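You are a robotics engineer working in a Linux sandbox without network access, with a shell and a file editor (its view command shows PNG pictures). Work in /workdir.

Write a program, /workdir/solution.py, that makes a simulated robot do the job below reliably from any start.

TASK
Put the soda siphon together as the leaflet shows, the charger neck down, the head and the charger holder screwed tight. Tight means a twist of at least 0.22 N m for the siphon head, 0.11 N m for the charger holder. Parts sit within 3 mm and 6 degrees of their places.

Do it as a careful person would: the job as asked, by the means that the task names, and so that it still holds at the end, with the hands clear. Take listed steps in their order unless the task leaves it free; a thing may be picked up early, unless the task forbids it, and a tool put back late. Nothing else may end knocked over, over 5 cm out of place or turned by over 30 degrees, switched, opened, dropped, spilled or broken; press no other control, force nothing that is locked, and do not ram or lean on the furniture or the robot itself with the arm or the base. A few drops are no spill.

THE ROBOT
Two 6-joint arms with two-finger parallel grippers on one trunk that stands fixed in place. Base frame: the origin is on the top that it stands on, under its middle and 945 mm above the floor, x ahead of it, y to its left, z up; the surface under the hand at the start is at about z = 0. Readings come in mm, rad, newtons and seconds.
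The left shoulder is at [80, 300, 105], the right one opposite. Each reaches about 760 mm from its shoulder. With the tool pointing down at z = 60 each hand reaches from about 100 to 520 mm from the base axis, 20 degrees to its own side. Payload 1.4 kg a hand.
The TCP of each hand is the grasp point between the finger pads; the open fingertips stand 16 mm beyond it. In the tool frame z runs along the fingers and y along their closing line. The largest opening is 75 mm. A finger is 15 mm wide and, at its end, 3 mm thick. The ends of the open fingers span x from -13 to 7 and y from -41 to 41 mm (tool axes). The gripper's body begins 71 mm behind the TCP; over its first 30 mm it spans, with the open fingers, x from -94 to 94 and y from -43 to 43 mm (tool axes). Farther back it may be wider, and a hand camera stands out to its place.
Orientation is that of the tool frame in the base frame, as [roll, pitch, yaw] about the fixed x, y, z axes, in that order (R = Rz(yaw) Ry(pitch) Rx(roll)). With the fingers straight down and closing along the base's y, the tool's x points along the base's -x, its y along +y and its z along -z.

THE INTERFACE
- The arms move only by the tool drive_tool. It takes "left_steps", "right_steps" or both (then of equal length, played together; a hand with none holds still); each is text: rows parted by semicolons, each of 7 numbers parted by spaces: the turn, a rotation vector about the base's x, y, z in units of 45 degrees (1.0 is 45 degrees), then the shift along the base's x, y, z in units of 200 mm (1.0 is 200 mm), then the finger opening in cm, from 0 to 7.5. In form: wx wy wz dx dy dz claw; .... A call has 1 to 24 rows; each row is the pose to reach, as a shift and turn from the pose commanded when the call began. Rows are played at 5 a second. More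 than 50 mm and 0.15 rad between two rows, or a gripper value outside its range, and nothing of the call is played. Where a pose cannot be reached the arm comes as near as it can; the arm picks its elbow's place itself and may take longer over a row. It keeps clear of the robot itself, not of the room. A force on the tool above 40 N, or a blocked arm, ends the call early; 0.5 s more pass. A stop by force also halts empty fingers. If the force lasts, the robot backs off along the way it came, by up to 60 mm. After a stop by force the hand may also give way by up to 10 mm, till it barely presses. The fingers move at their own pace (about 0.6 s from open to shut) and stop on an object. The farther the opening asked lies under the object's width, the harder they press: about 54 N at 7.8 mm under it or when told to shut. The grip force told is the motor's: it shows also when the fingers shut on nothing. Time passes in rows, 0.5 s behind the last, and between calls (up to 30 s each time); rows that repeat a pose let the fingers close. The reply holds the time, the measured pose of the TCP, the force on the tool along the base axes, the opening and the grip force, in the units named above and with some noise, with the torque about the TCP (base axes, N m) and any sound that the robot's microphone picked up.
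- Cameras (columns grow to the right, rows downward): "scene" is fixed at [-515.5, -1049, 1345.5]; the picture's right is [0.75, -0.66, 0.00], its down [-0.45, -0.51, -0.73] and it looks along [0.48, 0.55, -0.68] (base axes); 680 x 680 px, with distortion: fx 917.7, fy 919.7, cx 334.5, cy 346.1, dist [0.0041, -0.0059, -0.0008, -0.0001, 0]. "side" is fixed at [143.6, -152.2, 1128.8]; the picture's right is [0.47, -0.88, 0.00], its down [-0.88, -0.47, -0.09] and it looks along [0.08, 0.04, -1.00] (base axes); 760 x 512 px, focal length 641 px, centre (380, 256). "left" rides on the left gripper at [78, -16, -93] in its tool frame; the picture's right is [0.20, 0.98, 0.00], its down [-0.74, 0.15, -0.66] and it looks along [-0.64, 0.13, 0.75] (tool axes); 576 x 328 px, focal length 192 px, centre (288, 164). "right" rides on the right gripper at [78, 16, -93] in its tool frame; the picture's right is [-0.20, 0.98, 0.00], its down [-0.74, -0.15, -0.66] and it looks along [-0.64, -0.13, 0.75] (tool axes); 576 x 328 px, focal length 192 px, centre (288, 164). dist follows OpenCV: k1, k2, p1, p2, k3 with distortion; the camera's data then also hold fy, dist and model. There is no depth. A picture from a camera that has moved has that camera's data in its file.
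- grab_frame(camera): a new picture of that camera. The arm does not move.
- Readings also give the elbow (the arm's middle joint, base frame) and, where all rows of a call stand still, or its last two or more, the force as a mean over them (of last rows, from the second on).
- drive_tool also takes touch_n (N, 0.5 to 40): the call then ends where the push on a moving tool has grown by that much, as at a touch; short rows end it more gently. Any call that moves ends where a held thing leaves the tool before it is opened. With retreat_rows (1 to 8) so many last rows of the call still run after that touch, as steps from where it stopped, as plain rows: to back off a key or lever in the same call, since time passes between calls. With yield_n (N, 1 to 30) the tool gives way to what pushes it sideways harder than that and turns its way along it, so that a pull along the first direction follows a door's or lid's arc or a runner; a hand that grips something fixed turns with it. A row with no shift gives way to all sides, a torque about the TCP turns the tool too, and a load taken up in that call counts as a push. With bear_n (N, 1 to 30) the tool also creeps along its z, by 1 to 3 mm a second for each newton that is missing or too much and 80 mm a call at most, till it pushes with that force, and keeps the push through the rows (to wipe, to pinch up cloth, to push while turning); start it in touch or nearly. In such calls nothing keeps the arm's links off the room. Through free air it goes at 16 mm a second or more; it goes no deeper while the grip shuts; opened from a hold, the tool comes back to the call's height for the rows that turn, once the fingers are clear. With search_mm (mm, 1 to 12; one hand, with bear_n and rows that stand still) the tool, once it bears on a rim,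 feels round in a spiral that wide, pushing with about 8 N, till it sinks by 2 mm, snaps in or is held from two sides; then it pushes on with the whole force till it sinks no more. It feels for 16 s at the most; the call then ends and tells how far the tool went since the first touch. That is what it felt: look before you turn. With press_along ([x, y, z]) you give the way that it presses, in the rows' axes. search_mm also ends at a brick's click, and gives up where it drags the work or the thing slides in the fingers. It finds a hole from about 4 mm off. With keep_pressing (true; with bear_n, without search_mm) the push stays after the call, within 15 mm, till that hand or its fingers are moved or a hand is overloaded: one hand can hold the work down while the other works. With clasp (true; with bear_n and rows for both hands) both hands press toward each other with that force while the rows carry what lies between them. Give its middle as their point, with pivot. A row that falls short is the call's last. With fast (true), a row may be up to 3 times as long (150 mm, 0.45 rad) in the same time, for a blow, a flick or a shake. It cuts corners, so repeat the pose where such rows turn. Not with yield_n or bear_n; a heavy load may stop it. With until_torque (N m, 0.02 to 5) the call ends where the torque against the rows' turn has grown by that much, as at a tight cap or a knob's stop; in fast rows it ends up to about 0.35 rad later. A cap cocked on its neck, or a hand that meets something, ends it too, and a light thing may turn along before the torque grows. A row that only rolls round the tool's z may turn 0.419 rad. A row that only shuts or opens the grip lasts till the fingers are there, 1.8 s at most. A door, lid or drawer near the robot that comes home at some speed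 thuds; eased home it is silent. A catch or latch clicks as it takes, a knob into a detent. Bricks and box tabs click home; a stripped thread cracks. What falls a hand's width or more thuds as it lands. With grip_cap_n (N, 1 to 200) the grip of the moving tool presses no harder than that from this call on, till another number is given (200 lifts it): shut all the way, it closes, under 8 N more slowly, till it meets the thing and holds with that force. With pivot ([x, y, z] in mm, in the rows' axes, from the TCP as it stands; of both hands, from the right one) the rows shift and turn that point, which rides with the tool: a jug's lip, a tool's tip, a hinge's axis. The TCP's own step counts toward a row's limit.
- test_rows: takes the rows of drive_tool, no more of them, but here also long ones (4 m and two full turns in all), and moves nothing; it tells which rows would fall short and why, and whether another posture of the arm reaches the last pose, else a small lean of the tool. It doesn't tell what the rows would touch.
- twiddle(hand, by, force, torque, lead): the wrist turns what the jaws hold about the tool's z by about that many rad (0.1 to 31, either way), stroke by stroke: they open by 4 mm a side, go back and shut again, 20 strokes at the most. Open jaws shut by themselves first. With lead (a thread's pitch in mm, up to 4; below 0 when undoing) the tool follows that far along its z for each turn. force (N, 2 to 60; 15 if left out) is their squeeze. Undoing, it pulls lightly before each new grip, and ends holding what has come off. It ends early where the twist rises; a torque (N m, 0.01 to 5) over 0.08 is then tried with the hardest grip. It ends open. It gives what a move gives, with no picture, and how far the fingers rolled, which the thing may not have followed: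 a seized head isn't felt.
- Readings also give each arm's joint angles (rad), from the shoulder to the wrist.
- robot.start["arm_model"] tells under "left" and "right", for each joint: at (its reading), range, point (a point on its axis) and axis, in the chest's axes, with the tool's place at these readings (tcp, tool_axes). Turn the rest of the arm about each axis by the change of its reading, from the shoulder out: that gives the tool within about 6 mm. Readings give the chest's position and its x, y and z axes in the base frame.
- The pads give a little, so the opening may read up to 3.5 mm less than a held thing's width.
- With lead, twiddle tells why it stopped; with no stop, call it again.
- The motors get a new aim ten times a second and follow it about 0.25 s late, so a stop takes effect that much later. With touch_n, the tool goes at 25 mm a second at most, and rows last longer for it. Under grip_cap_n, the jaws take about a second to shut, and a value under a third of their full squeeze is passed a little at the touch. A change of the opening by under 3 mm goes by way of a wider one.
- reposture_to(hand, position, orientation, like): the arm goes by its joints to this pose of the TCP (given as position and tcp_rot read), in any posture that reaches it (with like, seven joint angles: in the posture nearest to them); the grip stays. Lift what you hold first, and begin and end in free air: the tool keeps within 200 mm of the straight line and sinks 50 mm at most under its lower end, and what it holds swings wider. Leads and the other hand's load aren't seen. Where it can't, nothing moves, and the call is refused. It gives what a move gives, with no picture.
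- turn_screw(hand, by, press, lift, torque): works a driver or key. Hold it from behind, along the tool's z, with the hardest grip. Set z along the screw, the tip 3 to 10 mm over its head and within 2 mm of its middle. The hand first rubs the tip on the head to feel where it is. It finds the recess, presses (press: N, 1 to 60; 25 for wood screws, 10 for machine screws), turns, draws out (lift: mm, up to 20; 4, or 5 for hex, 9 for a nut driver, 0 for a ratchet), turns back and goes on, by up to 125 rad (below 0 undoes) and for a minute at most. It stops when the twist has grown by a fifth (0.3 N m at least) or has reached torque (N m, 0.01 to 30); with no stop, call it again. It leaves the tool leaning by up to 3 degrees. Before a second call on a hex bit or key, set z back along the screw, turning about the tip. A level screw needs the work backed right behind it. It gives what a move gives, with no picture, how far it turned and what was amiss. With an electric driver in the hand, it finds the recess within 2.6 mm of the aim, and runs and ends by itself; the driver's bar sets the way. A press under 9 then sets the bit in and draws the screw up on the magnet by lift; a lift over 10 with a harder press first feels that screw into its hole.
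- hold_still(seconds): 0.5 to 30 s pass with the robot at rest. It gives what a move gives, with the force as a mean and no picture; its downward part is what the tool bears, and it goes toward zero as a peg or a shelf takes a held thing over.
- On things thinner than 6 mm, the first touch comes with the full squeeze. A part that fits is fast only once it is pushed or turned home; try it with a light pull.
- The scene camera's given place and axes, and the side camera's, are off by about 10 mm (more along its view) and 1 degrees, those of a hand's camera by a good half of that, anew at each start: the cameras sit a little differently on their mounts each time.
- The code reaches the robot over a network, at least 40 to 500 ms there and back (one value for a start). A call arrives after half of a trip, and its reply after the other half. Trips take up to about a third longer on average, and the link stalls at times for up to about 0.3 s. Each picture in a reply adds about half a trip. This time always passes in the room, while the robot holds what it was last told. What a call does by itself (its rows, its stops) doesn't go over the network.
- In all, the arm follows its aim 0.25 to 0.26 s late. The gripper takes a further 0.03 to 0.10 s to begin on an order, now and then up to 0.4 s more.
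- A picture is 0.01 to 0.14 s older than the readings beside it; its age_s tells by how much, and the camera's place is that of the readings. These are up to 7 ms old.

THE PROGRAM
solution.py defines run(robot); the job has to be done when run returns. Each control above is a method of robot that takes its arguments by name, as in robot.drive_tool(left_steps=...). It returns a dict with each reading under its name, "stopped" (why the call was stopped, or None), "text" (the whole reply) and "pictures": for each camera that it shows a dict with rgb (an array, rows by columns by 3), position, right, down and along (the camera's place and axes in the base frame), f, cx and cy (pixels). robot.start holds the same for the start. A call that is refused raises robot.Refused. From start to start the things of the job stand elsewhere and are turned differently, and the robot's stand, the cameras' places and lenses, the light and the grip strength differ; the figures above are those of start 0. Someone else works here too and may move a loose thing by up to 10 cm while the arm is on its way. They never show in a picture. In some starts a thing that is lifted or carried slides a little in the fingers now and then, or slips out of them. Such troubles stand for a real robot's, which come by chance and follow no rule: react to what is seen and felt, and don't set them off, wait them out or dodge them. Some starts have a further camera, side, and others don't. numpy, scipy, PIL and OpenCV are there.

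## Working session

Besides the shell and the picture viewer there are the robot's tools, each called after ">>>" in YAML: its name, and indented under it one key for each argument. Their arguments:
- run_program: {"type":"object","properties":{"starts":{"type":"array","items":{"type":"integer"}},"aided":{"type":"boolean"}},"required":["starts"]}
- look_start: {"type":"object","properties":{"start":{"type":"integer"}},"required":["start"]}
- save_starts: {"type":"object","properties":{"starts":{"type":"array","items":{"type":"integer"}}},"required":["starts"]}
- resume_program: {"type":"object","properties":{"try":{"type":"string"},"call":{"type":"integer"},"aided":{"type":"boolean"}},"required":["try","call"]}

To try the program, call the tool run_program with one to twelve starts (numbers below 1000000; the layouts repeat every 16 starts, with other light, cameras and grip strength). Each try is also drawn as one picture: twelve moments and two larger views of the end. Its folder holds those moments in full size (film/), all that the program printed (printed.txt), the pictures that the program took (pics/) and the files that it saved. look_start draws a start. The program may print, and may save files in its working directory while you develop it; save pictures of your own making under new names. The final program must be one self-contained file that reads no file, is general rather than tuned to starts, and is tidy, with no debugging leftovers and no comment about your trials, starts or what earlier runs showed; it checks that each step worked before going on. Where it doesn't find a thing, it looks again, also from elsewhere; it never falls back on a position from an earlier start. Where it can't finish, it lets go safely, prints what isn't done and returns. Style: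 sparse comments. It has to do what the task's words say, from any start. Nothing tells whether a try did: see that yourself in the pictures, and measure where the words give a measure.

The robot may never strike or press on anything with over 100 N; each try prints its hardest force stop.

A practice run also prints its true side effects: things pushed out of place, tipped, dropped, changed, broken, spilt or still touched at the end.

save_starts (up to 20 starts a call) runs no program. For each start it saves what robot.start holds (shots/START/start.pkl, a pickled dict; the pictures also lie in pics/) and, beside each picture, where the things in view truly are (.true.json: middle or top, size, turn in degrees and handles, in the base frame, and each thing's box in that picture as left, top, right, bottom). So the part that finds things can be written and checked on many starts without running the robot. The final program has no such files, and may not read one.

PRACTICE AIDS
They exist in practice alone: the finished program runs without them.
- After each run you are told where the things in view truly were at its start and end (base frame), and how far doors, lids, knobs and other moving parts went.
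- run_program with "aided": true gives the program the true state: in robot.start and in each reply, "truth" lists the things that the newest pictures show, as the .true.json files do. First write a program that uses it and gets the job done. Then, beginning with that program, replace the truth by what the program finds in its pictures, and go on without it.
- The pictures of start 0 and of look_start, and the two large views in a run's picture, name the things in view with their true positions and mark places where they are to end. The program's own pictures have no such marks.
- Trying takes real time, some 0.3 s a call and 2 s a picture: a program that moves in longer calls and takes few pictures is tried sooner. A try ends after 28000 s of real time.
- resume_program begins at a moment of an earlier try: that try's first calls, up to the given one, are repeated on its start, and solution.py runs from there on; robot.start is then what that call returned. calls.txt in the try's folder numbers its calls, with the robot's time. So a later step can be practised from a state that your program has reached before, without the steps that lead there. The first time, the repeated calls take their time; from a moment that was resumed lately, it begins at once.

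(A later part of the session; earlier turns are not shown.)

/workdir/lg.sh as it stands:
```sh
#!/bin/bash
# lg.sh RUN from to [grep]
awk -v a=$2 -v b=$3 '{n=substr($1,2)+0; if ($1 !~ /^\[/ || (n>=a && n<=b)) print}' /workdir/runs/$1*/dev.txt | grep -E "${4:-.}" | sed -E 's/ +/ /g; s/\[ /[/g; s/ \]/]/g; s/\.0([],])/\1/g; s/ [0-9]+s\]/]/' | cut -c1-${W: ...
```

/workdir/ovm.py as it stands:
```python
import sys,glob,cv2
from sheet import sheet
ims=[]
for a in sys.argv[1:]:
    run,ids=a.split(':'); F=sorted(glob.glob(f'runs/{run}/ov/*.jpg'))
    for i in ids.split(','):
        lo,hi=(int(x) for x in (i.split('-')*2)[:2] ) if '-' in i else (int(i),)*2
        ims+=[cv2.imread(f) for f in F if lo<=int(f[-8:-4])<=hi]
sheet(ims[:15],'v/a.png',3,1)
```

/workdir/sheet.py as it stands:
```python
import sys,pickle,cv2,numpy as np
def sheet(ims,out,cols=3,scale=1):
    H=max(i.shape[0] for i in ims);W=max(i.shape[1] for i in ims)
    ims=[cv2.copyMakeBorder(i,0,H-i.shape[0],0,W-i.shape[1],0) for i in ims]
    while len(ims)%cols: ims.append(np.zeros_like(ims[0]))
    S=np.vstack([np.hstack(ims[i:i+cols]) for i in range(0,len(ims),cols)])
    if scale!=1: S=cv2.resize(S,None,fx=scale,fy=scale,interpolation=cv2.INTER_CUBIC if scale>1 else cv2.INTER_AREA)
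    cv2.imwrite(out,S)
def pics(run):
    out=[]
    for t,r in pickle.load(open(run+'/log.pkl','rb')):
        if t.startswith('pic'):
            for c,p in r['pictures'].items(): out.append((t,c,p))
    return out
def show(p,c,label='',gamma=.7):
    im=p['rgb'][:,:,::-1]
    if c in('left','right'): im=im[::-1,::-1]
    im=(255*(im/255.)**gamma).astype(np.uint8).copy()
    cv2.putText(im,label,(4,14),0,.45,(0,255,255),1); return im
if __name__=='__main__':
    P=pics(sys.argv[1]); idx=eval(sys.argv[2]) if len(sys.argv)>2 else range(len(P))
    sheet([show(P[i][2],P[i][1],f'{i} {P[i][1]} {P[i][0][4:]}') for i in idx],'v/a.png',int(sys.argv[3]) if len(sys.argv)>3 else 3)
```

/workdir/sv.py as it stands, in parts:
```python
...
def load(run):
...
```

View /workdir/v/a.png

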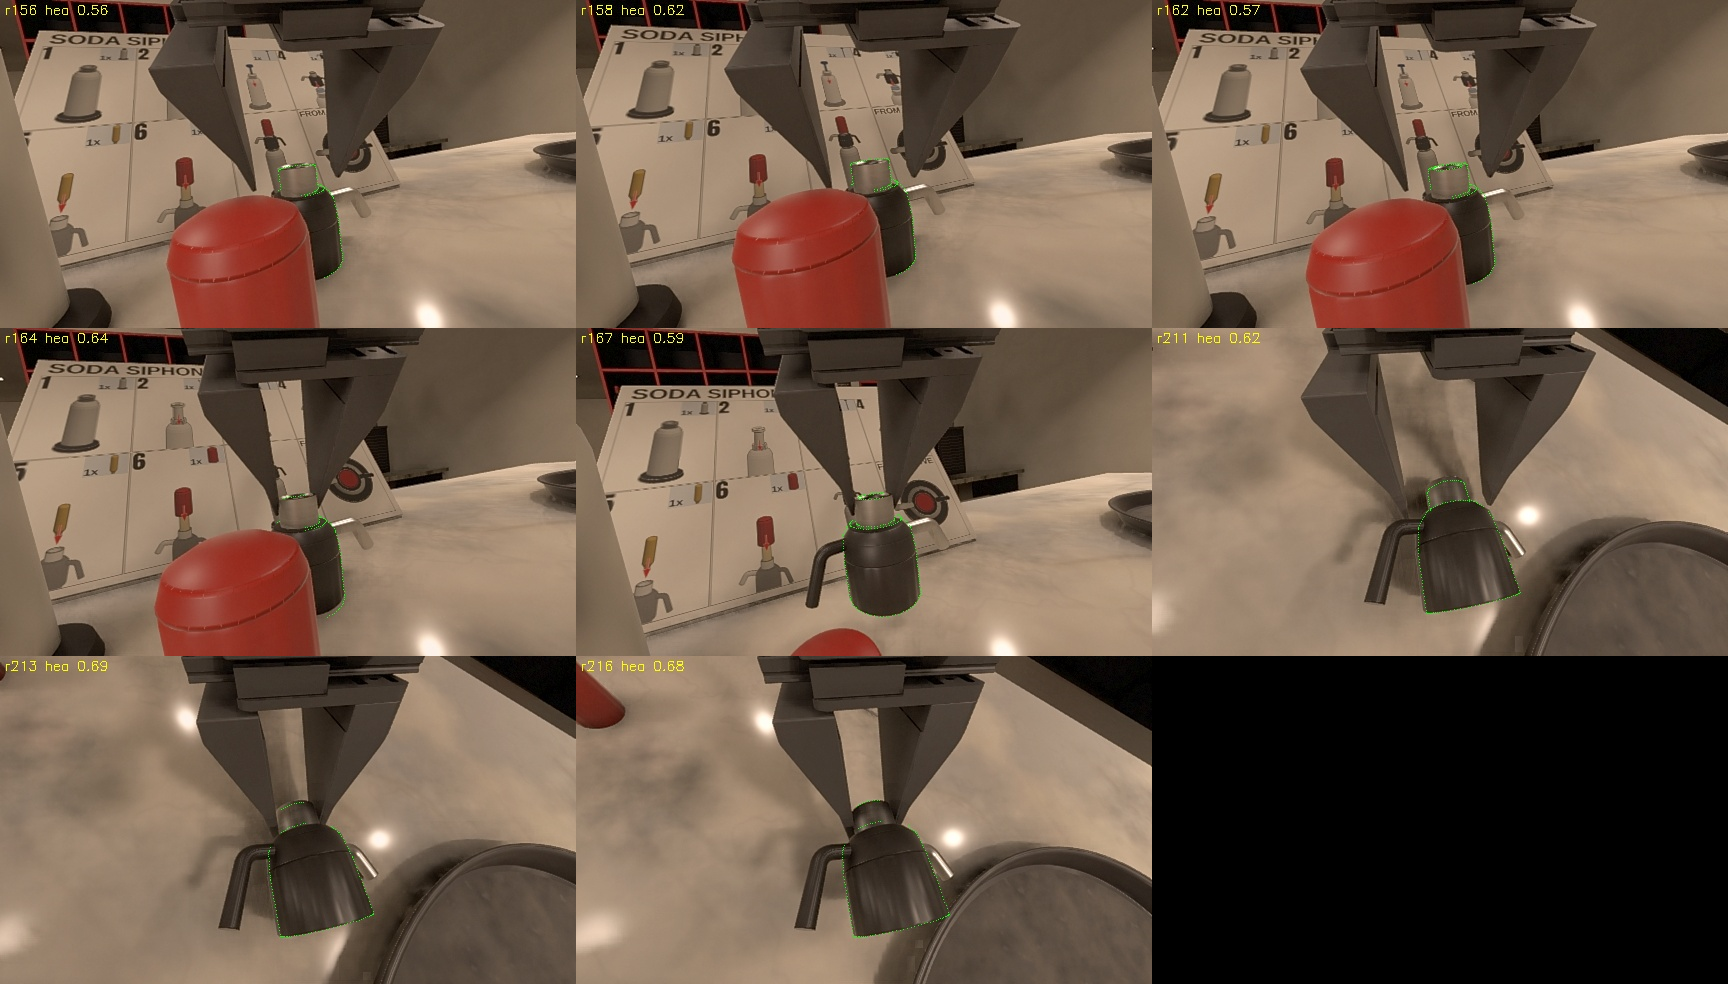

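```bash
cd /workdir && ./lg.sh 015_start187 29 44 | cut -c1-200; ./lg.sh 015_start187 97 146 | cut -c1-200; python3 ovm.py 015_start187:37-40,99,102,104,113-118,130,140-142
```

```text
[29] drive l 1 d [-12.9 7.8 -16.3] w6 P [267.3 337.3 285.6] F [-0.3 -0.4 -2.3] Tz -0.03 -0.01 g 74.9 0.0 
[29] >> pick left bottle 183/35 az-22 t=105
[29] >> approach left bottle 183/35 az-22 t=105
[30] drive l 4 d [-0.6 -116.8 -54.9] w25 P [266.4 224.7 228.4] F [0.3 0.4 1.] Tz -0.02 0.0 g 63.0 0.1 
[31] see l bottle True q0.82 n115 sh [-6.9 0.9 1.6] rot [0.4 0.1 -0.] est [296.5 194.2 90.6] [0. 0.] true [279, 202, 90] 0
[32] drive l 6 d [9.5 -7.9 -39.6] w0 P [276.6 212.9 189.2] F [1.3 -0.5 0.4] Tz -0.03 -0.04 g 63.0 0.1 
[33] drive l 1 d [0.3 1.3 0.4] w0 P [276.5 213.6 188.5] F [-0.1 1.1 -1.] Tz 0.0 0.02 g 63.0 0.1 
[34] drive l 1 d [0.2 1. 0.4] w0 P [276.6 214.1 188.5] F [0.2 0.5 -0.3] Tz 0.02 0.0 g 63.0 0.0 
[35] see l bottle True q0.80 n156 sh [-2.4 0.1 1.3] rot [0.1 0.3 -0.] est [295.5 194.2 90.6] [0.1 0.] true [279, 202, 90] 0
[36] drive l 3 d [6.8 -2.4 -19.2] w0 P [282.7 212.6 171.9] F [0.7 0.2 0.9] Tz -0.03 0.02 g 63.0 0.0 
[37] drive l 1 d [0.6 -0.4 -1.5] w0 P [283.2 212.4 170.6] F [-0.2 0.6 0.9] Tz 0.0 0.01 g 63.0 0.0 
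[38] see l bottle True q0.77 n180 sh [-0.9 -0.5 0.5] rot [0. 0.1 0.] est [295.1 193.5 90.6] [0.1 0.] true [279, 202, 90] 0
[39] drive l 2 d [0. 0. 0.] w0 {'grip_cap_n': 200} P [283.5 212.1 170.1] F [-0.7 -0.3 0.9] Tz 0.04 0.01 g 34.4 57.7 
[40] see l bottle True q0.75 n149 sh [-0.4 -0.1 0.8] rot [-0.1 0.2 -0.] est [295.1 193.6 91.1] [0.2 0.1] true [279, 202, 90] 0
[41] drive l 5 d [1.1 -0.9 40.3] w0 P [284.1 211.6 207.6] F [-0.5 0.4 -1.4] Tz 0.03 -0.01 g 0.0 42.4 
[41] TROUBLE pick the bottle slipped out of the left hand
[42] drive l 2 d [0. 0. 0.] w0 P [284.2 211.5 207.5] F [-0.2 0.7 -0.7] Tz 0.02 0.01 g 62.3 0.1 
[43] drive l 3 d [-17.5 6.9 43.5] w0 P [268.3 219.1 251.8] F [-0.9 0.3 -2.8] Tz 0.02 -0.01 g 62.3 0.1 
[44] drive l 4 d [-1.8 118.6 30.7] w25 P [266.3 335.6 279.5] F [-0.1 -1.4 -1.6] Tz 0.06 -0.02 g 75.0 0.1 
[44] >> locate bottle t=128
[97] drive l 10 d [-69.1 304.8 57.3] w46 P [260.2 334.8 286.8] F [0.4 -1. 0.2] Tz 0.03 0.02 g 75.2 0.0 
[97] >> pick left sleeve 57/35 az23 t=322
[97] >> approach left sleeve 57/35 az23 t=322
[98] drive l 7 d [53.9 89.2 -181.9] w24 P [312.5 426.9 109.2] F [-0.5 -1.1 0.] Tz 0.02 0.03 g 60.1 0.1 
[99] see l sleeve False q0.04 n124 sh [-3.1 3. 4.4] rot [-0.2 0.1 -0.] est [365.8 431.3 29.5] [-0.3 0.1] true [282, 383, 20] 74
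[99] see l sleeve False q0.04 n124 sh [-3.3 3. 4.5] rot [-0.1 0. -0.] est [365.8 431.3 29.5] [-0.3 0.1] true [282, 383, 20] 74
[100] see l sleeve False q0.03 n120 sh [0.6 -6. -2.5] rot [0.2 -0. 0.] est [365.8 431.3 29.5] [-0.3 0.1] true [268, 368, 14] 84
[100] see l sleeve False q0.03 n120 sh [0.8 -6. -2.8] rot [0.2 0. 0.] est [365.8 431.3 29.5] [-0.3 0.1] true [268, 368, 14] 84
[100] TROUBLE approach the measuring sleeve is not where it was
[101] drive l 7 d [-51.1 -88. 179.3] w24 P [261.8 339. 282.4] F [0. -1.4 0.8] Tz 0.02 0.03 g 75.2 0.2 
[101] >> locate sleeve t=330
[102] drive l 17 d [90.6 149.5 -111.5] w110 P [352.6 485.8 175.6] F [0.8 -0.9 1.1] Tz 0.04 0.04 g 75.2 0.2 
[104] drive l 14 d [-62.8 -77.3 53.2] w95 P [290.8 411.5 225.5] F [-1.3 -0.2 -0.8] Tz -0.06 0.01 g 75.2 0.2 
[105] drive l 13 d [2.3 -68.8 -82.6] w78 P [293.9 342.7 145.2] F [1.6 -0.1 0.6] Tz -0.02 0.0 g 75.2 0.0 
[107] drive l 12 d [-30.4 -4.3 139.2] w82 P [261. 338.4 279.2] F [0.4 -0.2 0.1] Tz 0.07 0.01 g 75.2 0.1 
[107] see l sleeve True q0.69 n93 sh [-1. 0.8 -2.1] rot [-0.4 0.5 -0.4] est [292.1 356.8 13.7] [40.7 40.]
[107] << find ()
[107] >> pick left sleeve 55/90 az45 t=352
[107] >> approach left sleeve 55/90 az45 t=352
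[108] drive l 10 d [18.1 37.6 -199.1] w59 P [278.9 375.3 86.2] F [-0.7 -0.2 -0.9] Tz 0.02 -0.01 g 60.0 0.1 
[109] see l sleeve True q0.72 n134 sh [1.6 -0.9 2.6] rot [1.3 -1.3 -0.1] est [293.1 356.2 13.8] [40.7 39.9] true [268, 368, 14] 84
[110] drive l 6 d [3. 1.2 -42.7] w1 P [283. 377.1 42.2] F [0.2 0.4 0.8] Tz 0.0 0.0 g 60.0 0.1 
[111] see l sleeve True q0.76 n175 sh [0.6 0.2 1.8] rot [-1.6 1.6 0.2] est [294. 357.7 13.8] [40.7 40.] true [268, 368, 14] 84
[112] drive l 3 d [1.3 1.2 -21.8] w1 P [284.4 377.8 21.1] F [1.3 0.5 0.4] Tz 0.02 0.01 g 60.0 0.0 
[113] see l sleeve True q0.76 n204 sh [-0.1 -0.3 1.8] rot [-1. 0.9 0.5] est [294.3 358.4 13.9] [40.6 40.2] true [268, 368, 14] 84
[114] drive l 2 d [0. 0. 0.] w0 {'grip_cap_n': 15} P [283.7 377. 18.9] F [0.2 -0.3 0.6] Tz 0.01 0.01 g 30.6 15.8 
[115] see l sleeve True q0.74 n138 sh [-1.9 -2.5 1.7] rot [1.6 -1.7 0.3] est [293.5 357.5 12.8] [40.4 40.1] true [268, 368, 14] 84
[116] drive l 5 d [-0.2 -0.5 37.8] w0 P [283.1 376.3 53.2] F [-0.6 -0.6 -2.3] Tz 0.01 0.04 g 30.6 15.6 
[117] drive l 1 d [0.1 0.2 1.] w0 P [283.4 376. 54.3] F [-0.8 -1.7 -1.4] Tz -0.02 -0.03 g 30.6 15.5 
[118] see l sleeve True q0.78 n137 sh [0.4 0. 1.8] rot [-1.6 1.6 0.3] est [293.5 356.6 49.8] [40.6 40.2] true [267, 367, 50] 85
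[118] >> insert left t=368
[119] drive l 21 d [62.7 -356.2 176.6] w119 P [329.3 293.6 216.5] F [-0.3 -0.5 -0.9] Tz 0.01 0.02 g 14.2 0.1 STOP stopped in row 9 (left hand): the held thing left the tool; the commanded po
[119] TROUBLE travel the measuring sleeve slipped out of the left hand
[120] drive l 2 d [0. 0. 0.] w0 P [328.8 294.4 215.] F [-0.8 -0.5 -0.3] Tz 0.0 0.04 g 59.6 0.0 
[121] drive l 3 d [-31.2 7.2 37.8] w1 P [298.1 301.9 253.5] F [-1.2 -2.6 -2.3] Tz 0.05 0.0 g 59.6 0.1 
[122] drive l 8 d [-36.5 35.5 29.5] w52 P [262.2 337.8 281.7] F [-0.2 1. 1.5] Tz 0.04 -0.02 g 74.5 0.1 
[122] >> locate sleeve t=378
[123] drive l 20 d [89.7 -17.5 -110.4] w134 P [350.5 320.4 174.] F [-0.4 -0.5 1.2] Tz 0.03 0.0 g 74.5 0.0 
[125] drive l 14 d [-44.8 -48.5 60.9] w96 P [308.9 270.9 233.3] F [0. 0.3 -0.7] Tz -0.01 0.02 g 74.5 0.1 
[126] drive l 14 d [-53.8 -73.6 -91.2] w93 P [252.6 198.4 144.4] F [-0.1 0.1 0.4] Tz -0.01 0.0 g 74.5 0.1 
[128] drive l 12 d [8.9 139.2 140.4] w73 P [260.8 335.7 280.7] F [0.1 1. -0.1] Tz 0.02 -0.02 g 74.5 0.1 
[128] see l sleeve True q0.71 n80 sh [0.4 -0.4 1.1] rot [0. -0. -0.2] est [389.7 291. 13.7] [28.3 -49.5]
[128] see l sleeve True q0.57 n39 sh [0.3 2.8 -0.6] rot [0.3 0. -0.9] est [389.5 291.7 13.7] [28.1 -49.7]
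[128] << find ()
[128] << detour (0.87,(0.92,left,12/-125),([235.8 155.8 11.],[-0.7 -0.7 0.1]))
[128] >> pick left sleeve 12/-125 az114 t=401
[128] >> approach left sleeve 12/-125 az114 t=401
[129] drive l 20 d [81.4 -4.2 -213.2] w133 P [321.3 326.8 266.9] F [-0.3 -0.3 0.6] Tz -0.02 0.0 g 50.5 0.1 SND left hand out of reach, approached as far as the arm can: row 10 (row 10: joint
[130] see l sleeve True q0.68 n64 sh [-2.3 -4.7 0.3] rot [0.8 0.4 -0.2] est [389.1 289.1 13.7] [27.9 -49.8] true [365, 305, 13] 84
[131] drive l 16 d [12.6 -9.7 -116.7] w35 P [332. 315. 150.5] F [0.3 0.1 1.2] Tz 0.02 -0.04 g 50.5 0.1 
[132] drive l 15 d [15.9 -5.5 -114.8] w34 P [348.5 311.1 36.5] F [-0.5 0.3 1.1] Tz 0.0 0.03 g 50.5 0.2 
[133] drive l 2 d [4.7 3.5 -4.7] w1 P [352.1 313.5 29.8] F [-1.5 -0.3 0.4] Tz -0.02 0.0 g 50.5 0.2 
[134] drive l 1 d [1.4 1.2 0.6] w0 P [352.7 314.1 29.4] F [-1. -1.5 -0.5] Tz -0.01 0.02 g 50.5 0.1 
[135] drive l 1 d [1.1 0.6 1.1] w0 P [354.8 315.6 30.5] F [-0.5 -1.5 -0.9] Tz 0.02 -0.03 g 50.5 0.0 
[136] see l sleeve True q0.71 n154 sh [2.5 1.9 -0.3] rot [0.5 0.4 0.9] est [390.6 289.9 13.7] [28.3 -49.6] true [365, 305, 13] 84
[137] drive l 3 d [7.8 -5.5 -19.9] w1 P [362.7 315.1 18.] F [-2.9 3.2 8.7] Tz -0.11 0.01 g 50.5 0.1 
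[138] drive l 2 d [0.5 -2.9 -4.8] w1 P [363.1 315.4 16.6] F [-4.3 5.5 15.5] Tz -0.23 -0.02 g 50.6 0.1 
[139] drive l 2 d [0.2 -2.8 -4.] w1 P [363.1 315.3 16.4] F [-6.6 6.6 22.2] Tz -0.23 0.01 g 50.3 0.1 
[140] drive l 2 d [0.3 -3.1 -3.6] w1 P [363.4 315.6 16.1] F [-9.7 9.4 28.4] Tz -0.33 -0.03 g 50.3 0.0 
[141] see l sleeve True q0.72 n168 sh [0.8 -1.1 0.5] rot [0.2 0. -0.8] est [391.1 289.3 13.7] [27.9 -49.8] true [365, 305, 13] 84
[142] drive l 2 d [0.7 -4.1 -3.3] w2 P [363.1 314.9 13.9] F [-11.2 10. 31.1] Tz -0.25 0.0 g 50.3 0.5 
[143] drive l 1 d [0.9 -3.6 -1.6] w2 P [359.6 314. 14.4] F [-0.3 -0.3 1.7] Tz 0.01 0.02 g 50.3 0.1 STOP stopped in row 1 (left hand): the force on the tool passed its limit at 42 N (the read
[143] TROUBLE approach stopped in row 1 (left hand): the force on the tool passed its limit at 42 N (the readings are from after the stop); the commanded pose is now the measured one
[144] drive l 3 d [-12.2 15.4 46.2] w0 P [350.8 328.5 56.9] F [-0.8 -1.4 -1.6] Tz 0.02 -0.02 g 50.3 0.1 SND stops so far: 1, the hardest at 42 N
[145] drive l 23 d [-89.4 5.5 224.] w134 P [259.9 335.2 281.6] F [-0.3 -0.8 -2.] Tz 0.04 -0.01 g 75.2 0.0 SND stops so far: 1, the hardest at 42 N
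[145] << detour (0.67,(0.72,left,12/-125),([235.8 155.8 11.],[-0.7 -0.7 0.1]))
[145] >> pick left sleeve 12/-125 az114 t=436
[145] >> approach left sleeve 12/-125 az114 t=436
[146] drive l 13 d [42.1 -27.3 -57.4] w87 P [303.9 308.9 227.] F [0. 1.3 0.4] Tz -0.01 0.01 g 50.9 0.1 SND stops so far: 1, the hardest at 42 N
```

View /workdir/v/a.png

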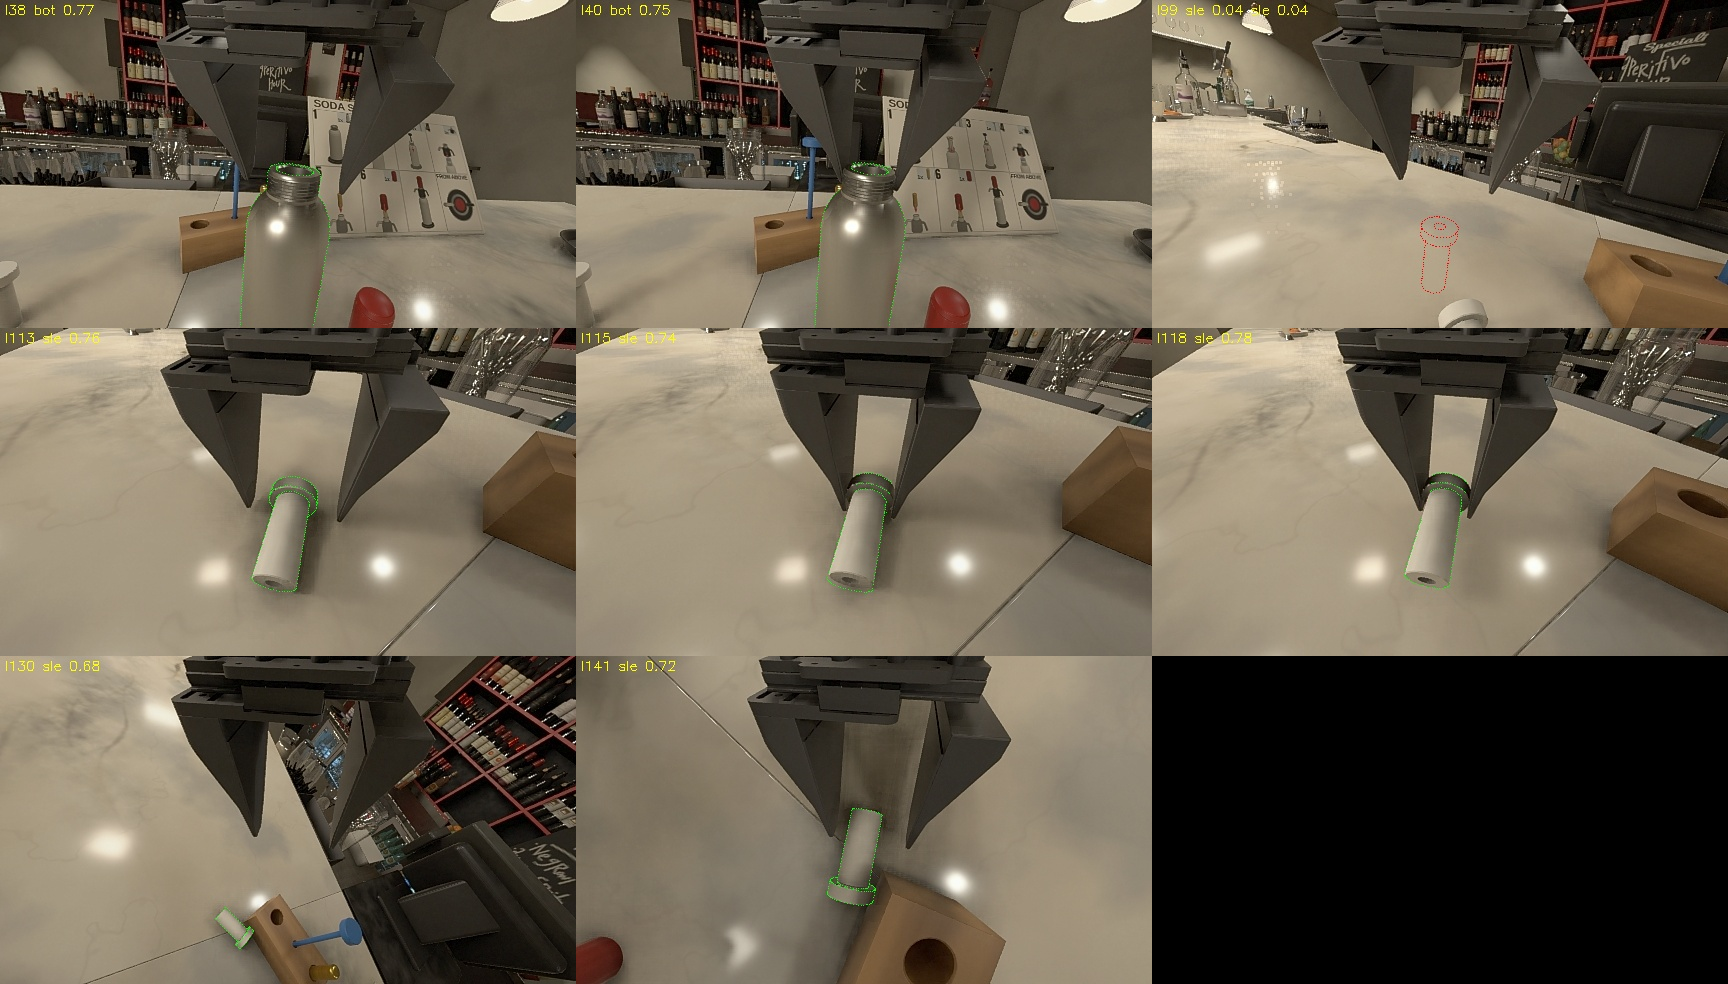

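```bash
cd /workdir && ./lg.sh 015_start185 31 72 | grep -v drive | cut -c1-170; ./lg.sh 015_start180 190 210 | grep -v "drive" | cut -c1-170 | tail -32; python3 ovm.py 015_start185:32,36-47 015_start180:198-207; cat v/rp.txt
```

```text
[32] see l sleeve False q0.36 n164 sh [-3.8 -5.1 11.5] rot [0.3 0.4 -0.] est [149.1 124.9 29.4] [0.2 0.4] true [158, 179, 30] 0
[32] see l sleeve False q0.35 n164 sh [-4. -4.9 11.6] rot [0.3 0.5 -0.] est [149.1 124.9 29.4] [0.2 0.4] true [158, 179, 30] 0
[33] see l sleeve False q0.25 n161 sh [-2.8 -6.5 6.9] rot [0.7 1.4 -0.] est [149.1 124.9 29.4] [0.2 0.4] true [158, 179, 30] 0
[33] see l sleeve False q0.35 n162 sh [-4. -5.9 12.1] rot [0.2 0.8 -0.] est [149.1 124.9 29.4] [0.2 0.4] true [158, 179, 30] 0
[33] TROUBLE approach the measuring sleeve is not where it was
[35] >> locate sleeve t=107
[41] << find (sleeve)
[46] << find (sleeve)
[72] see l sleeve True q0.62 n76 sh [-0.8 -0.4 1.5] rot [-0.5 0.3 -0.] est [159.6 181. 29.5] [0.2 0.2]
[72] see l sleeve True q0.70 n61 sh [0.5 2.5 -0.1] rot [0.3 0.1 -0.] est [160.1 181.6 29.5] [0.2 0.2]
[72] see l sleeve True q0.60 n61 sh [0.7 1. -4.8] rot [1.5 1.2 -0.] est [160.8 181.6 29.5] [0.4 -0.2]
[72] see l sleeve True q0.59 n57 sh [-0.4 -3.2 -0.8] rot [-0.6 0.2 0.] est [161.1 180.7 29.5] [0.4 -0.]
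[72] see r sleeve True q0.67 n54 sh [-0.7 0.7 0.5] rot [0.4 -0.1 -0.] est [161.1 180.9 29.5] [0.4 -0.1]
[72] << find ()
[72] >> pick right sleeve 57/35 az75 t=242
[72] >> approach right sleeve 57/35 az75 t=242
[191] see r head True q0.62 n76 sh [0.1 -0.4 3.7] rot [0.5 0.1 -0.] est [239.1 0. 218.9] [0.8 -0.8] true [242, 4, 219] 1
[191] OFFSET [-0.5 2.6] h 186.4 [0.5 -0.8]
[193] see l head True q0.54 n163 sh [-0.6 0.8 -0.3] rot [1.1 0.1 -0.] est [238.4 -1.3 209.] [0.7 -0.5] true [242, 3, 209] 0
[193] see l bottle True q0.68 n21 sh [-0.2 -0.2 2.1] rot [-0.1 0. 0.] est [238.7 -2.2 90.5] [0.3 0.] true [244, 0, 90] 0
[194] see r bottle True q0.78 n153 sh [-0.1 0.2 0.5] rot [0.4 -0.6 -0.] est [238.7 -2.1 90.5] [0.2 0.] true [244, 0, 90] 0
[194] see r head True q0.64 n101 sh [-0.5 -1.5 0.1] rot [-0.2 0.5 0.] est [238.6 -1.2 207.4] [0.9 -0.8] true [242, 3, 209] 0
[194] OFFSET [-0.9 1.3] h 174.9 [0.6 -0.8]
[196] see l head True q0.55 n127 sh [1.1 -3.4 -0.3] rot [2.2 0.2 -0.] est [239.3 -3. 207.2] [0.4 -0.] true [243, 2, 209] 0
[196] see l bottle True q0.76 n22 sh [-0.8 0.8 0.3] rot [-0. -0. -0.] est [238.6 -2.1 90.5] [0.3 0.] true [244, 0, 90] 0
[197] see r bottle True q0.77 n152 sh [0.2 -0. 0.3] rot [0.6 -0.3 -0.] est [238.7 -2.1 90.5] [0.2 0.] true [244, 0, 90] 0
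[197] see r head True q0.56 n81 sh [-1. -0.5 0.1] rot [-0.1 0.6 0.] est [239.3 -2.8 207.4] [0.4 -0.1] true [243, 2, 209] 0
[197] OFFSET [0.1 -0.6] h 174.9 [0.2 -0.1]
[197] << lower True
[197] >> let_go left t=346
[199] << let_go head
[199] >> seated head 177 right t=351
[200] see l bottle False q0.00 n0 sh [-1.9 1.5 -4.1] rot [0. -0. -0.] est [238.7 -2.1 90.5] [0.2 0.] true [244, 0, 90] 0
[200] see l bottle False q0.00 n0 sh [-1.4 0.7 -5.2] rot [0. -0. -0.] est [238.7 -2.1 90.5] [0.2 0.] true [244, 0, 90] 0
[200] see l head True q0.70 n134 sh [-0.4 1. -2.5] rot [1.2 0.6 -0.] est [239. -1.5 208.1] [0.6 -0.8] true [243, 3, 209] 0
[201] see r bottle True q0.77 n154 sh [0.2 -0. 0.3] rot [0.6 -0.3 -0.] est [238.7 -2.2 90.5] [0.2 0.] true [244, 0, 90] 0
[201] see r head True q0.60 n89 sh [10. 1.4 -0.1] rot [-1.2 0.5 0.] est [241.3 -4.6 208.7] [0.3 -0.1] true [243, 3, 209] 0
[204] see r bottle True q0.77 n182 sh [0.7 -1.4 -1.2] rot [0.3 0.7 -0.] est [238.2 -1.2 90.5] [0.3 -0.] true [244, 0, 90] 0
[204] see r head True q0.61 n118 sh [-1.4 4.5 -0.6] rot [0.3 1.4 0.] est [240.9 -4.8 208.7] [0.9 -0.1] true [243, 3, 209] 0
[207] see l bottle True q0.83 n177 sh [-1.6 -1.1 0.8] rot [-0.3 0.4 0.] est [238.2 -1.2 90.5] [0.3 0.] true [244, 0, 90] 0
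[207] see l head True q0.71 n118 sh [-0.8 -0.7 -0.6] rot [-1.2 -0.8 0.] est [240.8 -4.9 208.7] [0.7 0.2] true [243, 3, 209] 0
[207] << seated False
[208] >> seated head 177 t=373
[210] see l bottle True q0.80 n168 sh [-0.6 0.3 0.1] rot [-0.2 0.5 0.] est [238.2 -1.4 90.5] [0.3 0.] true [244, 0, 90] 0
[210] see l head True q0.68 n118 sh [1.4 -2.5 -0.8] rot [-2.4 -0.4 0.] est [239.5 -2.5 209.] [-0.1 1.8] true [243, 3, 209] 0
[210] SEAT siphon head dz -0.5 top off [0.7 -0.2] lean [-0.4 1.8]
[210] << seated True
[210] >> tighten head t=377
```

View /workdir/v/a.png

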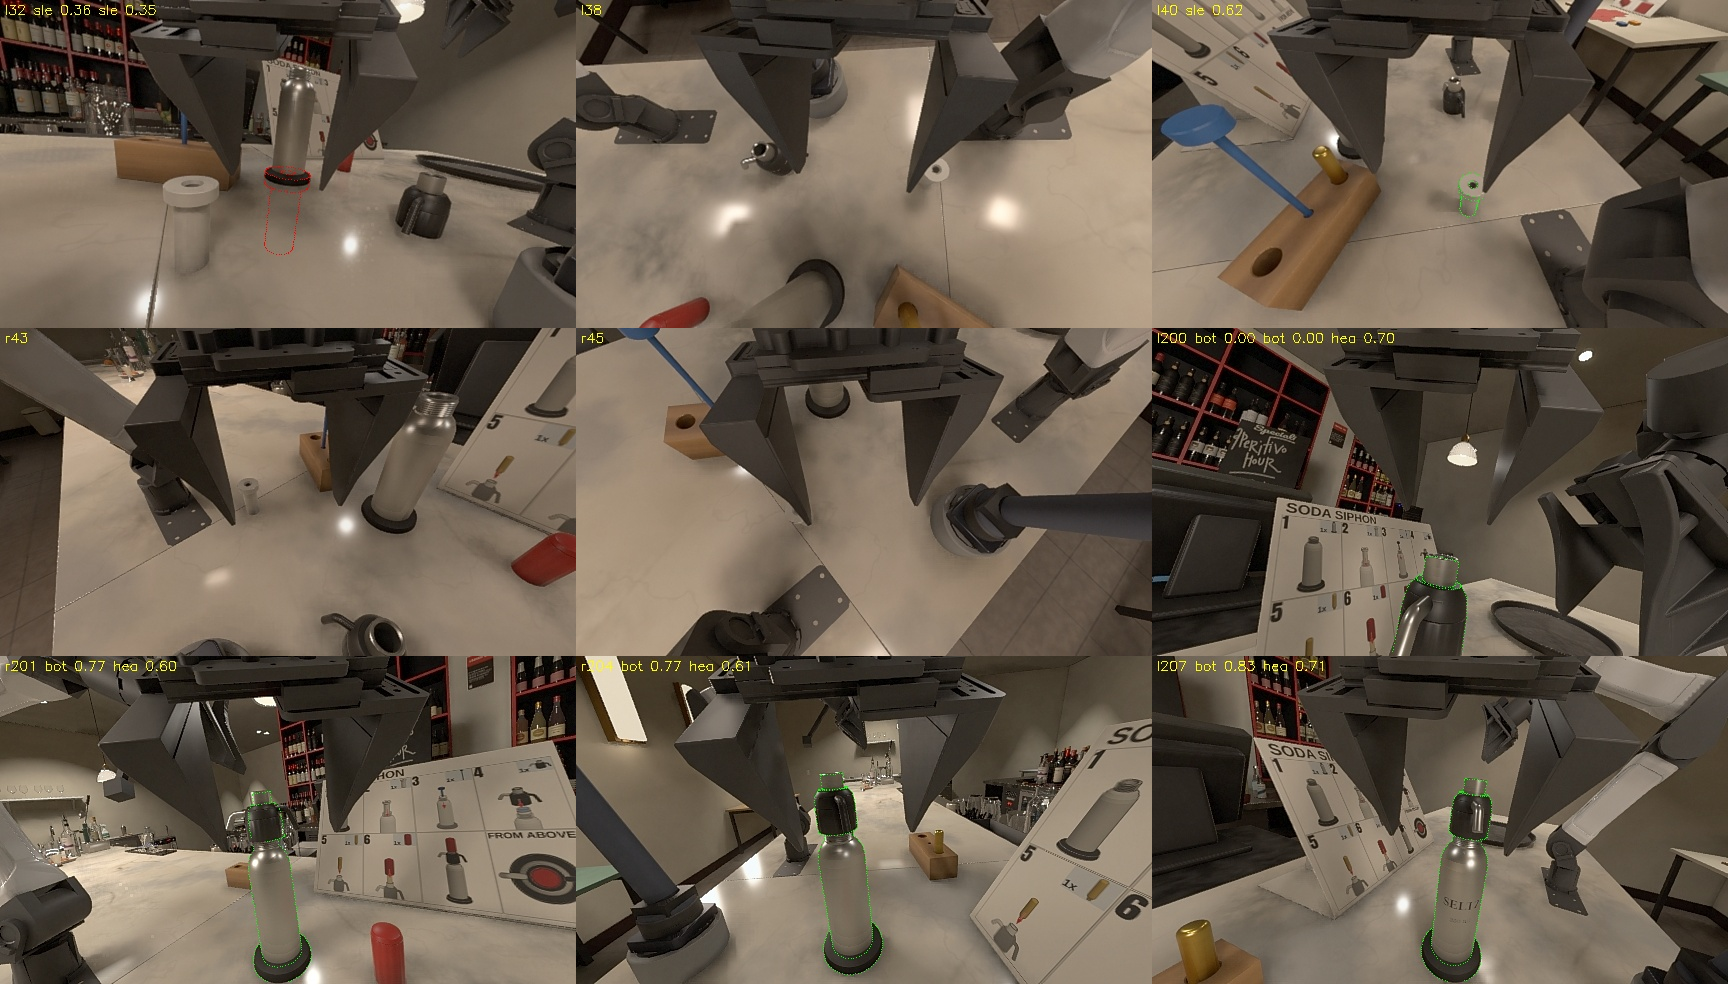

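```bash
cd /workdir && cat > lead.py <<'E'
import sys,pickle,numpy as np
from scipy.spatial.transform import Rotation as Ro
np.set_printoptions(precision=1,suppress=True,linewidth=200)
for run in sys.argv[1:]:
    f=open(f'runs/{run}/calls.pkl','rb'); st=pickle.load(f)[2]; C={h:[np.array(st[h+'_position']),Ro.from_euler('xyz',st[h+'_tcp_rot'])] for h in('left','right')}; L={h:[] for h in C}; n=0
    while 1:
        try: name,kw,r=pickle.load(f)
        except EOFError: break
        n+=1
        for h in C:
            if h+'_steps' in kw:
                row=np.array(kw[h+'_steps'].split(';')[-1].split(),float); C[h]=[C[h][0]+row[3:6]*200,Ro.from_rotvec(row[:3]*np.pi/4)*C[h][1]]; M=[np.array(r[h+'_position']),Ro.from_euler('xyz',r[h+'_tcp_rot'])]
                if r['stopped']: C[h]=M
                L[h].append([n,*(C[h][0]-M[0]),np.degrees((C[h][1]*M[1].inv()).magnitude()),*r[h+'_force'],r[h+'_gripper_width']])
    for h in C:
        A=np.array(L[h]); print(run,h,'lead med',np.median(A[:,1:5],0),'p5',np.percentile(A[:,1:5],5,0),'p95',np.percentile(A[:,1:5],95,0),'F p1/p99',np.percentile(A[:,7],[1,99]))
        if run.endswith('177') and h=='right': print(A[(A[:,0]>27)&(A[:,0]<58)])
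E
OMP_NUM_THREADS=1 python3 lead.py 015_start177 015_start178 015_start180 015_start181 015_start185 015_start187; cat v/rp.txt
```

```text
015_start177 left lead med [-1.8  2.5  0.1  3.6] p5 [-5.4 -2.4 -2.   0.3] p95 [ 2.6 10.7  3.9  4.4] F p1/p99 [-3.2  2.3]
015_start177 right lead med [0.4 0.3 1.2 0.5] p5 [-1.  -1.2 -3.5  0.2] p95 [ 3.6 11.8 36.2  7.9] F p1/p99 [-8.9  3.6]
[[28.   1.1 -1.3  2.1  0.6  0.  -0.4 -1.5 74.9]
 [30.  -1.7  2.   0.9  0.6 -0.6 -3.7 -3.  63.3]
 [32.  -0.3  0.  -2.8  0.4  0.4  0.3  0.2 63.3]
 [34.  -0.8  0.5 -2.5  0.2  0.3 -3.  -0.9 63.3]
 [35.  -0.8  0.3 -3.3  0.5 -0.1 -0.9  0.4 63.3]
 [37.  -0.5  0.3 -3.3  0.4 -0.5 -1.6  0.4 34. ]
 [39.  -3.8 11.4 30.6  6.3 -0.7 -3.7 -8.9 33.9]
 [40.  -6.3 10.  38.2  7.9 -0.7 -2.6 -8.9 33.9]
 [42.   0.2  9.2 37.7  8.7  0.3  2.1 -4.6 33.9]
 [43.   9.8 14.2 37.4  8.7  1.3 -0.3 -4.5 33.9]
 [45.  10.2 14.5 42.5  9.2  1.4  1.  -5.6 33.9]
 [46.  11.8 15.8 43.2  9.6 -1.2  0.  -7.1 33.9]
 [47.  11.1 15.9 43.8  9.5 -2.  -3.  -8.9 33.9]
 [48.  11.5 15.8 45.3  9.8 -0.9 -1.5 -7.2 33.9]
 [50.  10.1 15.4 40.5  9.3  1.7  2.  -3.7 33.9]
 [51.   9.4 14.3 38.4  8.7  0.   0.3 -3.4 33.9]
 [52.   9.3 13.9 35.9  8.1  1.1  0.4 -3.1 33.9]
 [53.   9.4 13.2 33.8  7.5  0.1  0.  -2.9 33.9]
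 [54.   0.3  0.7  4.4  1.   0.1 -0.2  0.3 62.9]
 [55.  -1.7 -0.3  2.8  0.4  1.2  0.7  1.  62.9]
 [57.  -1.6  0.7 -2.4  0.4 -0.1  0.6  1.  74.8]]
015_start178 left lead med [-0.6 -0.3  1.6  0.5] p5 [-2.  -2.8 -1.6  0.2] p95 [2.1 1.6 4.3 0.9] F p1/p99 [-3.4  2.4]
015_start178 right lead med [0.  0.5 0.6 0.5] p5 [-2.4 -0.9 -2.2  0.2] p95 [1.6 2.5 4.3 1.6] F p1/p99 [-4.   2.7]
015_start180 left lead med [ 0.4 -0.1  1.1  0.5] p5 [-1.2 -2.  -2.2  0.2] p95 [1.9 1.8 5.4 1.3] F p1/p99 [-3.4  2.7]
015_start180 right lead med [ 0.5 -0.5 -0.4  0.5] p5 [-2.  -2.6 -3.5  0.2] p95 [6.8 1.3 2.6 3. ] F p1/p99 [-3.6  3.4]
015_start181 left lead med [ 0.6 -0.4  1.   0.6] p5 [-1.8 -4.6 -2.5  0.2] p95 [4.2 3.3 8.6 2.7] F p1/p99 [-7.5  2.7]
015_start181 right lead med [ 0.8 -0.1  0.7  0.5] p5 [-1.4 -2.7 -2.   0.2] p95 [1.8 2.2 2.  1. ] F p1/p99 [-2.8  2.5]
015_start185 left lead med [-0.3 -0.4  0.7  0.5] p5 [-8.  -8.6 -2.   0.2] p95 [3.  5.1 3.  4. ] F p1/p99 [-3.8  3.2]
015_start185 right lead med [0.1 0.4 1.6 0.5] p5 [-2.  -1.7 -2.5  0.2] p95 [1.6 2.6 6.3 1.5] F p1/p99 [-3.8  3. ]
015_start187 left lead med [-2.4 -4.2  0.   2.3] p5 [-118.9 -111.  -196.7    0.1] p95 [23.8  4.2 46.4 69.1] F p1/p99 [-7.8 34. ]
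015_start187 right lead med [-0.7 -0.1 -0.1  0.6] p5 [-1.8 -1.2 -2.1  0.3] p95 [1.3 1.5 2.2 0.8] F p1/p99 [-3.1  1.7]
```

```bash
cd /workdir && python3 - <<'E'
import pickle
f=open('runs/015_start187/calls.pkl','rb')
for i in range(130): n,k,r=pickle.load(f)
print([k for k in r]); print([l for l in r['text'].split('\n') if 'reach' in l or 'allow' in l]); print(r['stopped'])
E
grep -h "out of reach" runs/015*/dev.txt | cut -c1-90; grep -l "out of reach" runs/015*/dev.txt; sleep 240; cat v/rp.txt
```

```text
['stopped', 'text', 'time_s', 'left_position', 'left_tcp_rot', 'left_force', 'left_ft_torque', 'left_gripper_width', 'left_gripper_force', 'left_joint angles', 'left_elbow', 'left hand out of reach, approached as far as the arm can', 'right_position', 'right_tcp_rot', 'right_force', 'right_ft_torque', 'right_gripper_width', 'right_gripper_force', 'right_joint angles', 'right_elbow', "left joints allow a turn about the tool's z of", 'chest position', 'chest axes', 'truth', 'pictures']
['left hand out of reach, approached as far as the arm can: row 10 (row 10: joint 4 at its end (1 is at the shoulder); short by 3.0 mm and 0.052 rad)', "left joints allow a turn about the tool's z of: [2.793, -1.396]"]
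None
[221 967s] drive l 11 d [   0.  -263.2   -6.9] w14  P [273.2  61.7 283. ] F [0.7 0.7 0.5] 
[49 348s] drive l 8 d [-179.2 -151.4   19.4] w43  P [203.8 106.1 220.1] F [-0.1  1.9 -1.7]
[94 632s] drive l 2 d [0. 0. 0.] w0  P [336.2  29.  166.8] F [-0.9  0.  -0.1] Tz 0.02 0.03
[129 757s] drive l 20 d [  81.4   -4.2 -213.2] w133  P [321.3 326.8 266.9] F [-0.3 -0.3  0
[205 916s] drive l 22 d [-87.3   8.  224.8] w134  P [265.7 288.2 248.5] F [0.7 0.4 0. ] Tz
runs/015_start177/dev.txt
runs/015_start187/dev.txt
The measuring sleeve is in place.
The riser tube is in place.
The siphon head is in place.
The charger is in place.
The charger holder is in place.
015_start178 done 449
measuring sleeve: the bottle did not stay where it was put
The measuring sleeve is in place.
The riser tube is in place.
The siphon head is in place.
The charger is in place.
charger holder: the charger holder does not go in
charger holder: the right arm cannot reach
charger holder: the right arm cannot reach
charger holder: the right arm cannot reach
charger holder: the right arm cannot reach
charger holder: the right arm cannot reach
charger holder: the right arm cannot reach
charger holder: the right arm cannot reach
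Not done: charger holder (giving up on the charger holder).
015_start177 done 513
The measuring sleeve is in place.
The riser tube is in place.
The siphon head is in place.
The charger is in place.
The charger holder is in place.
015_start179 done 478
```

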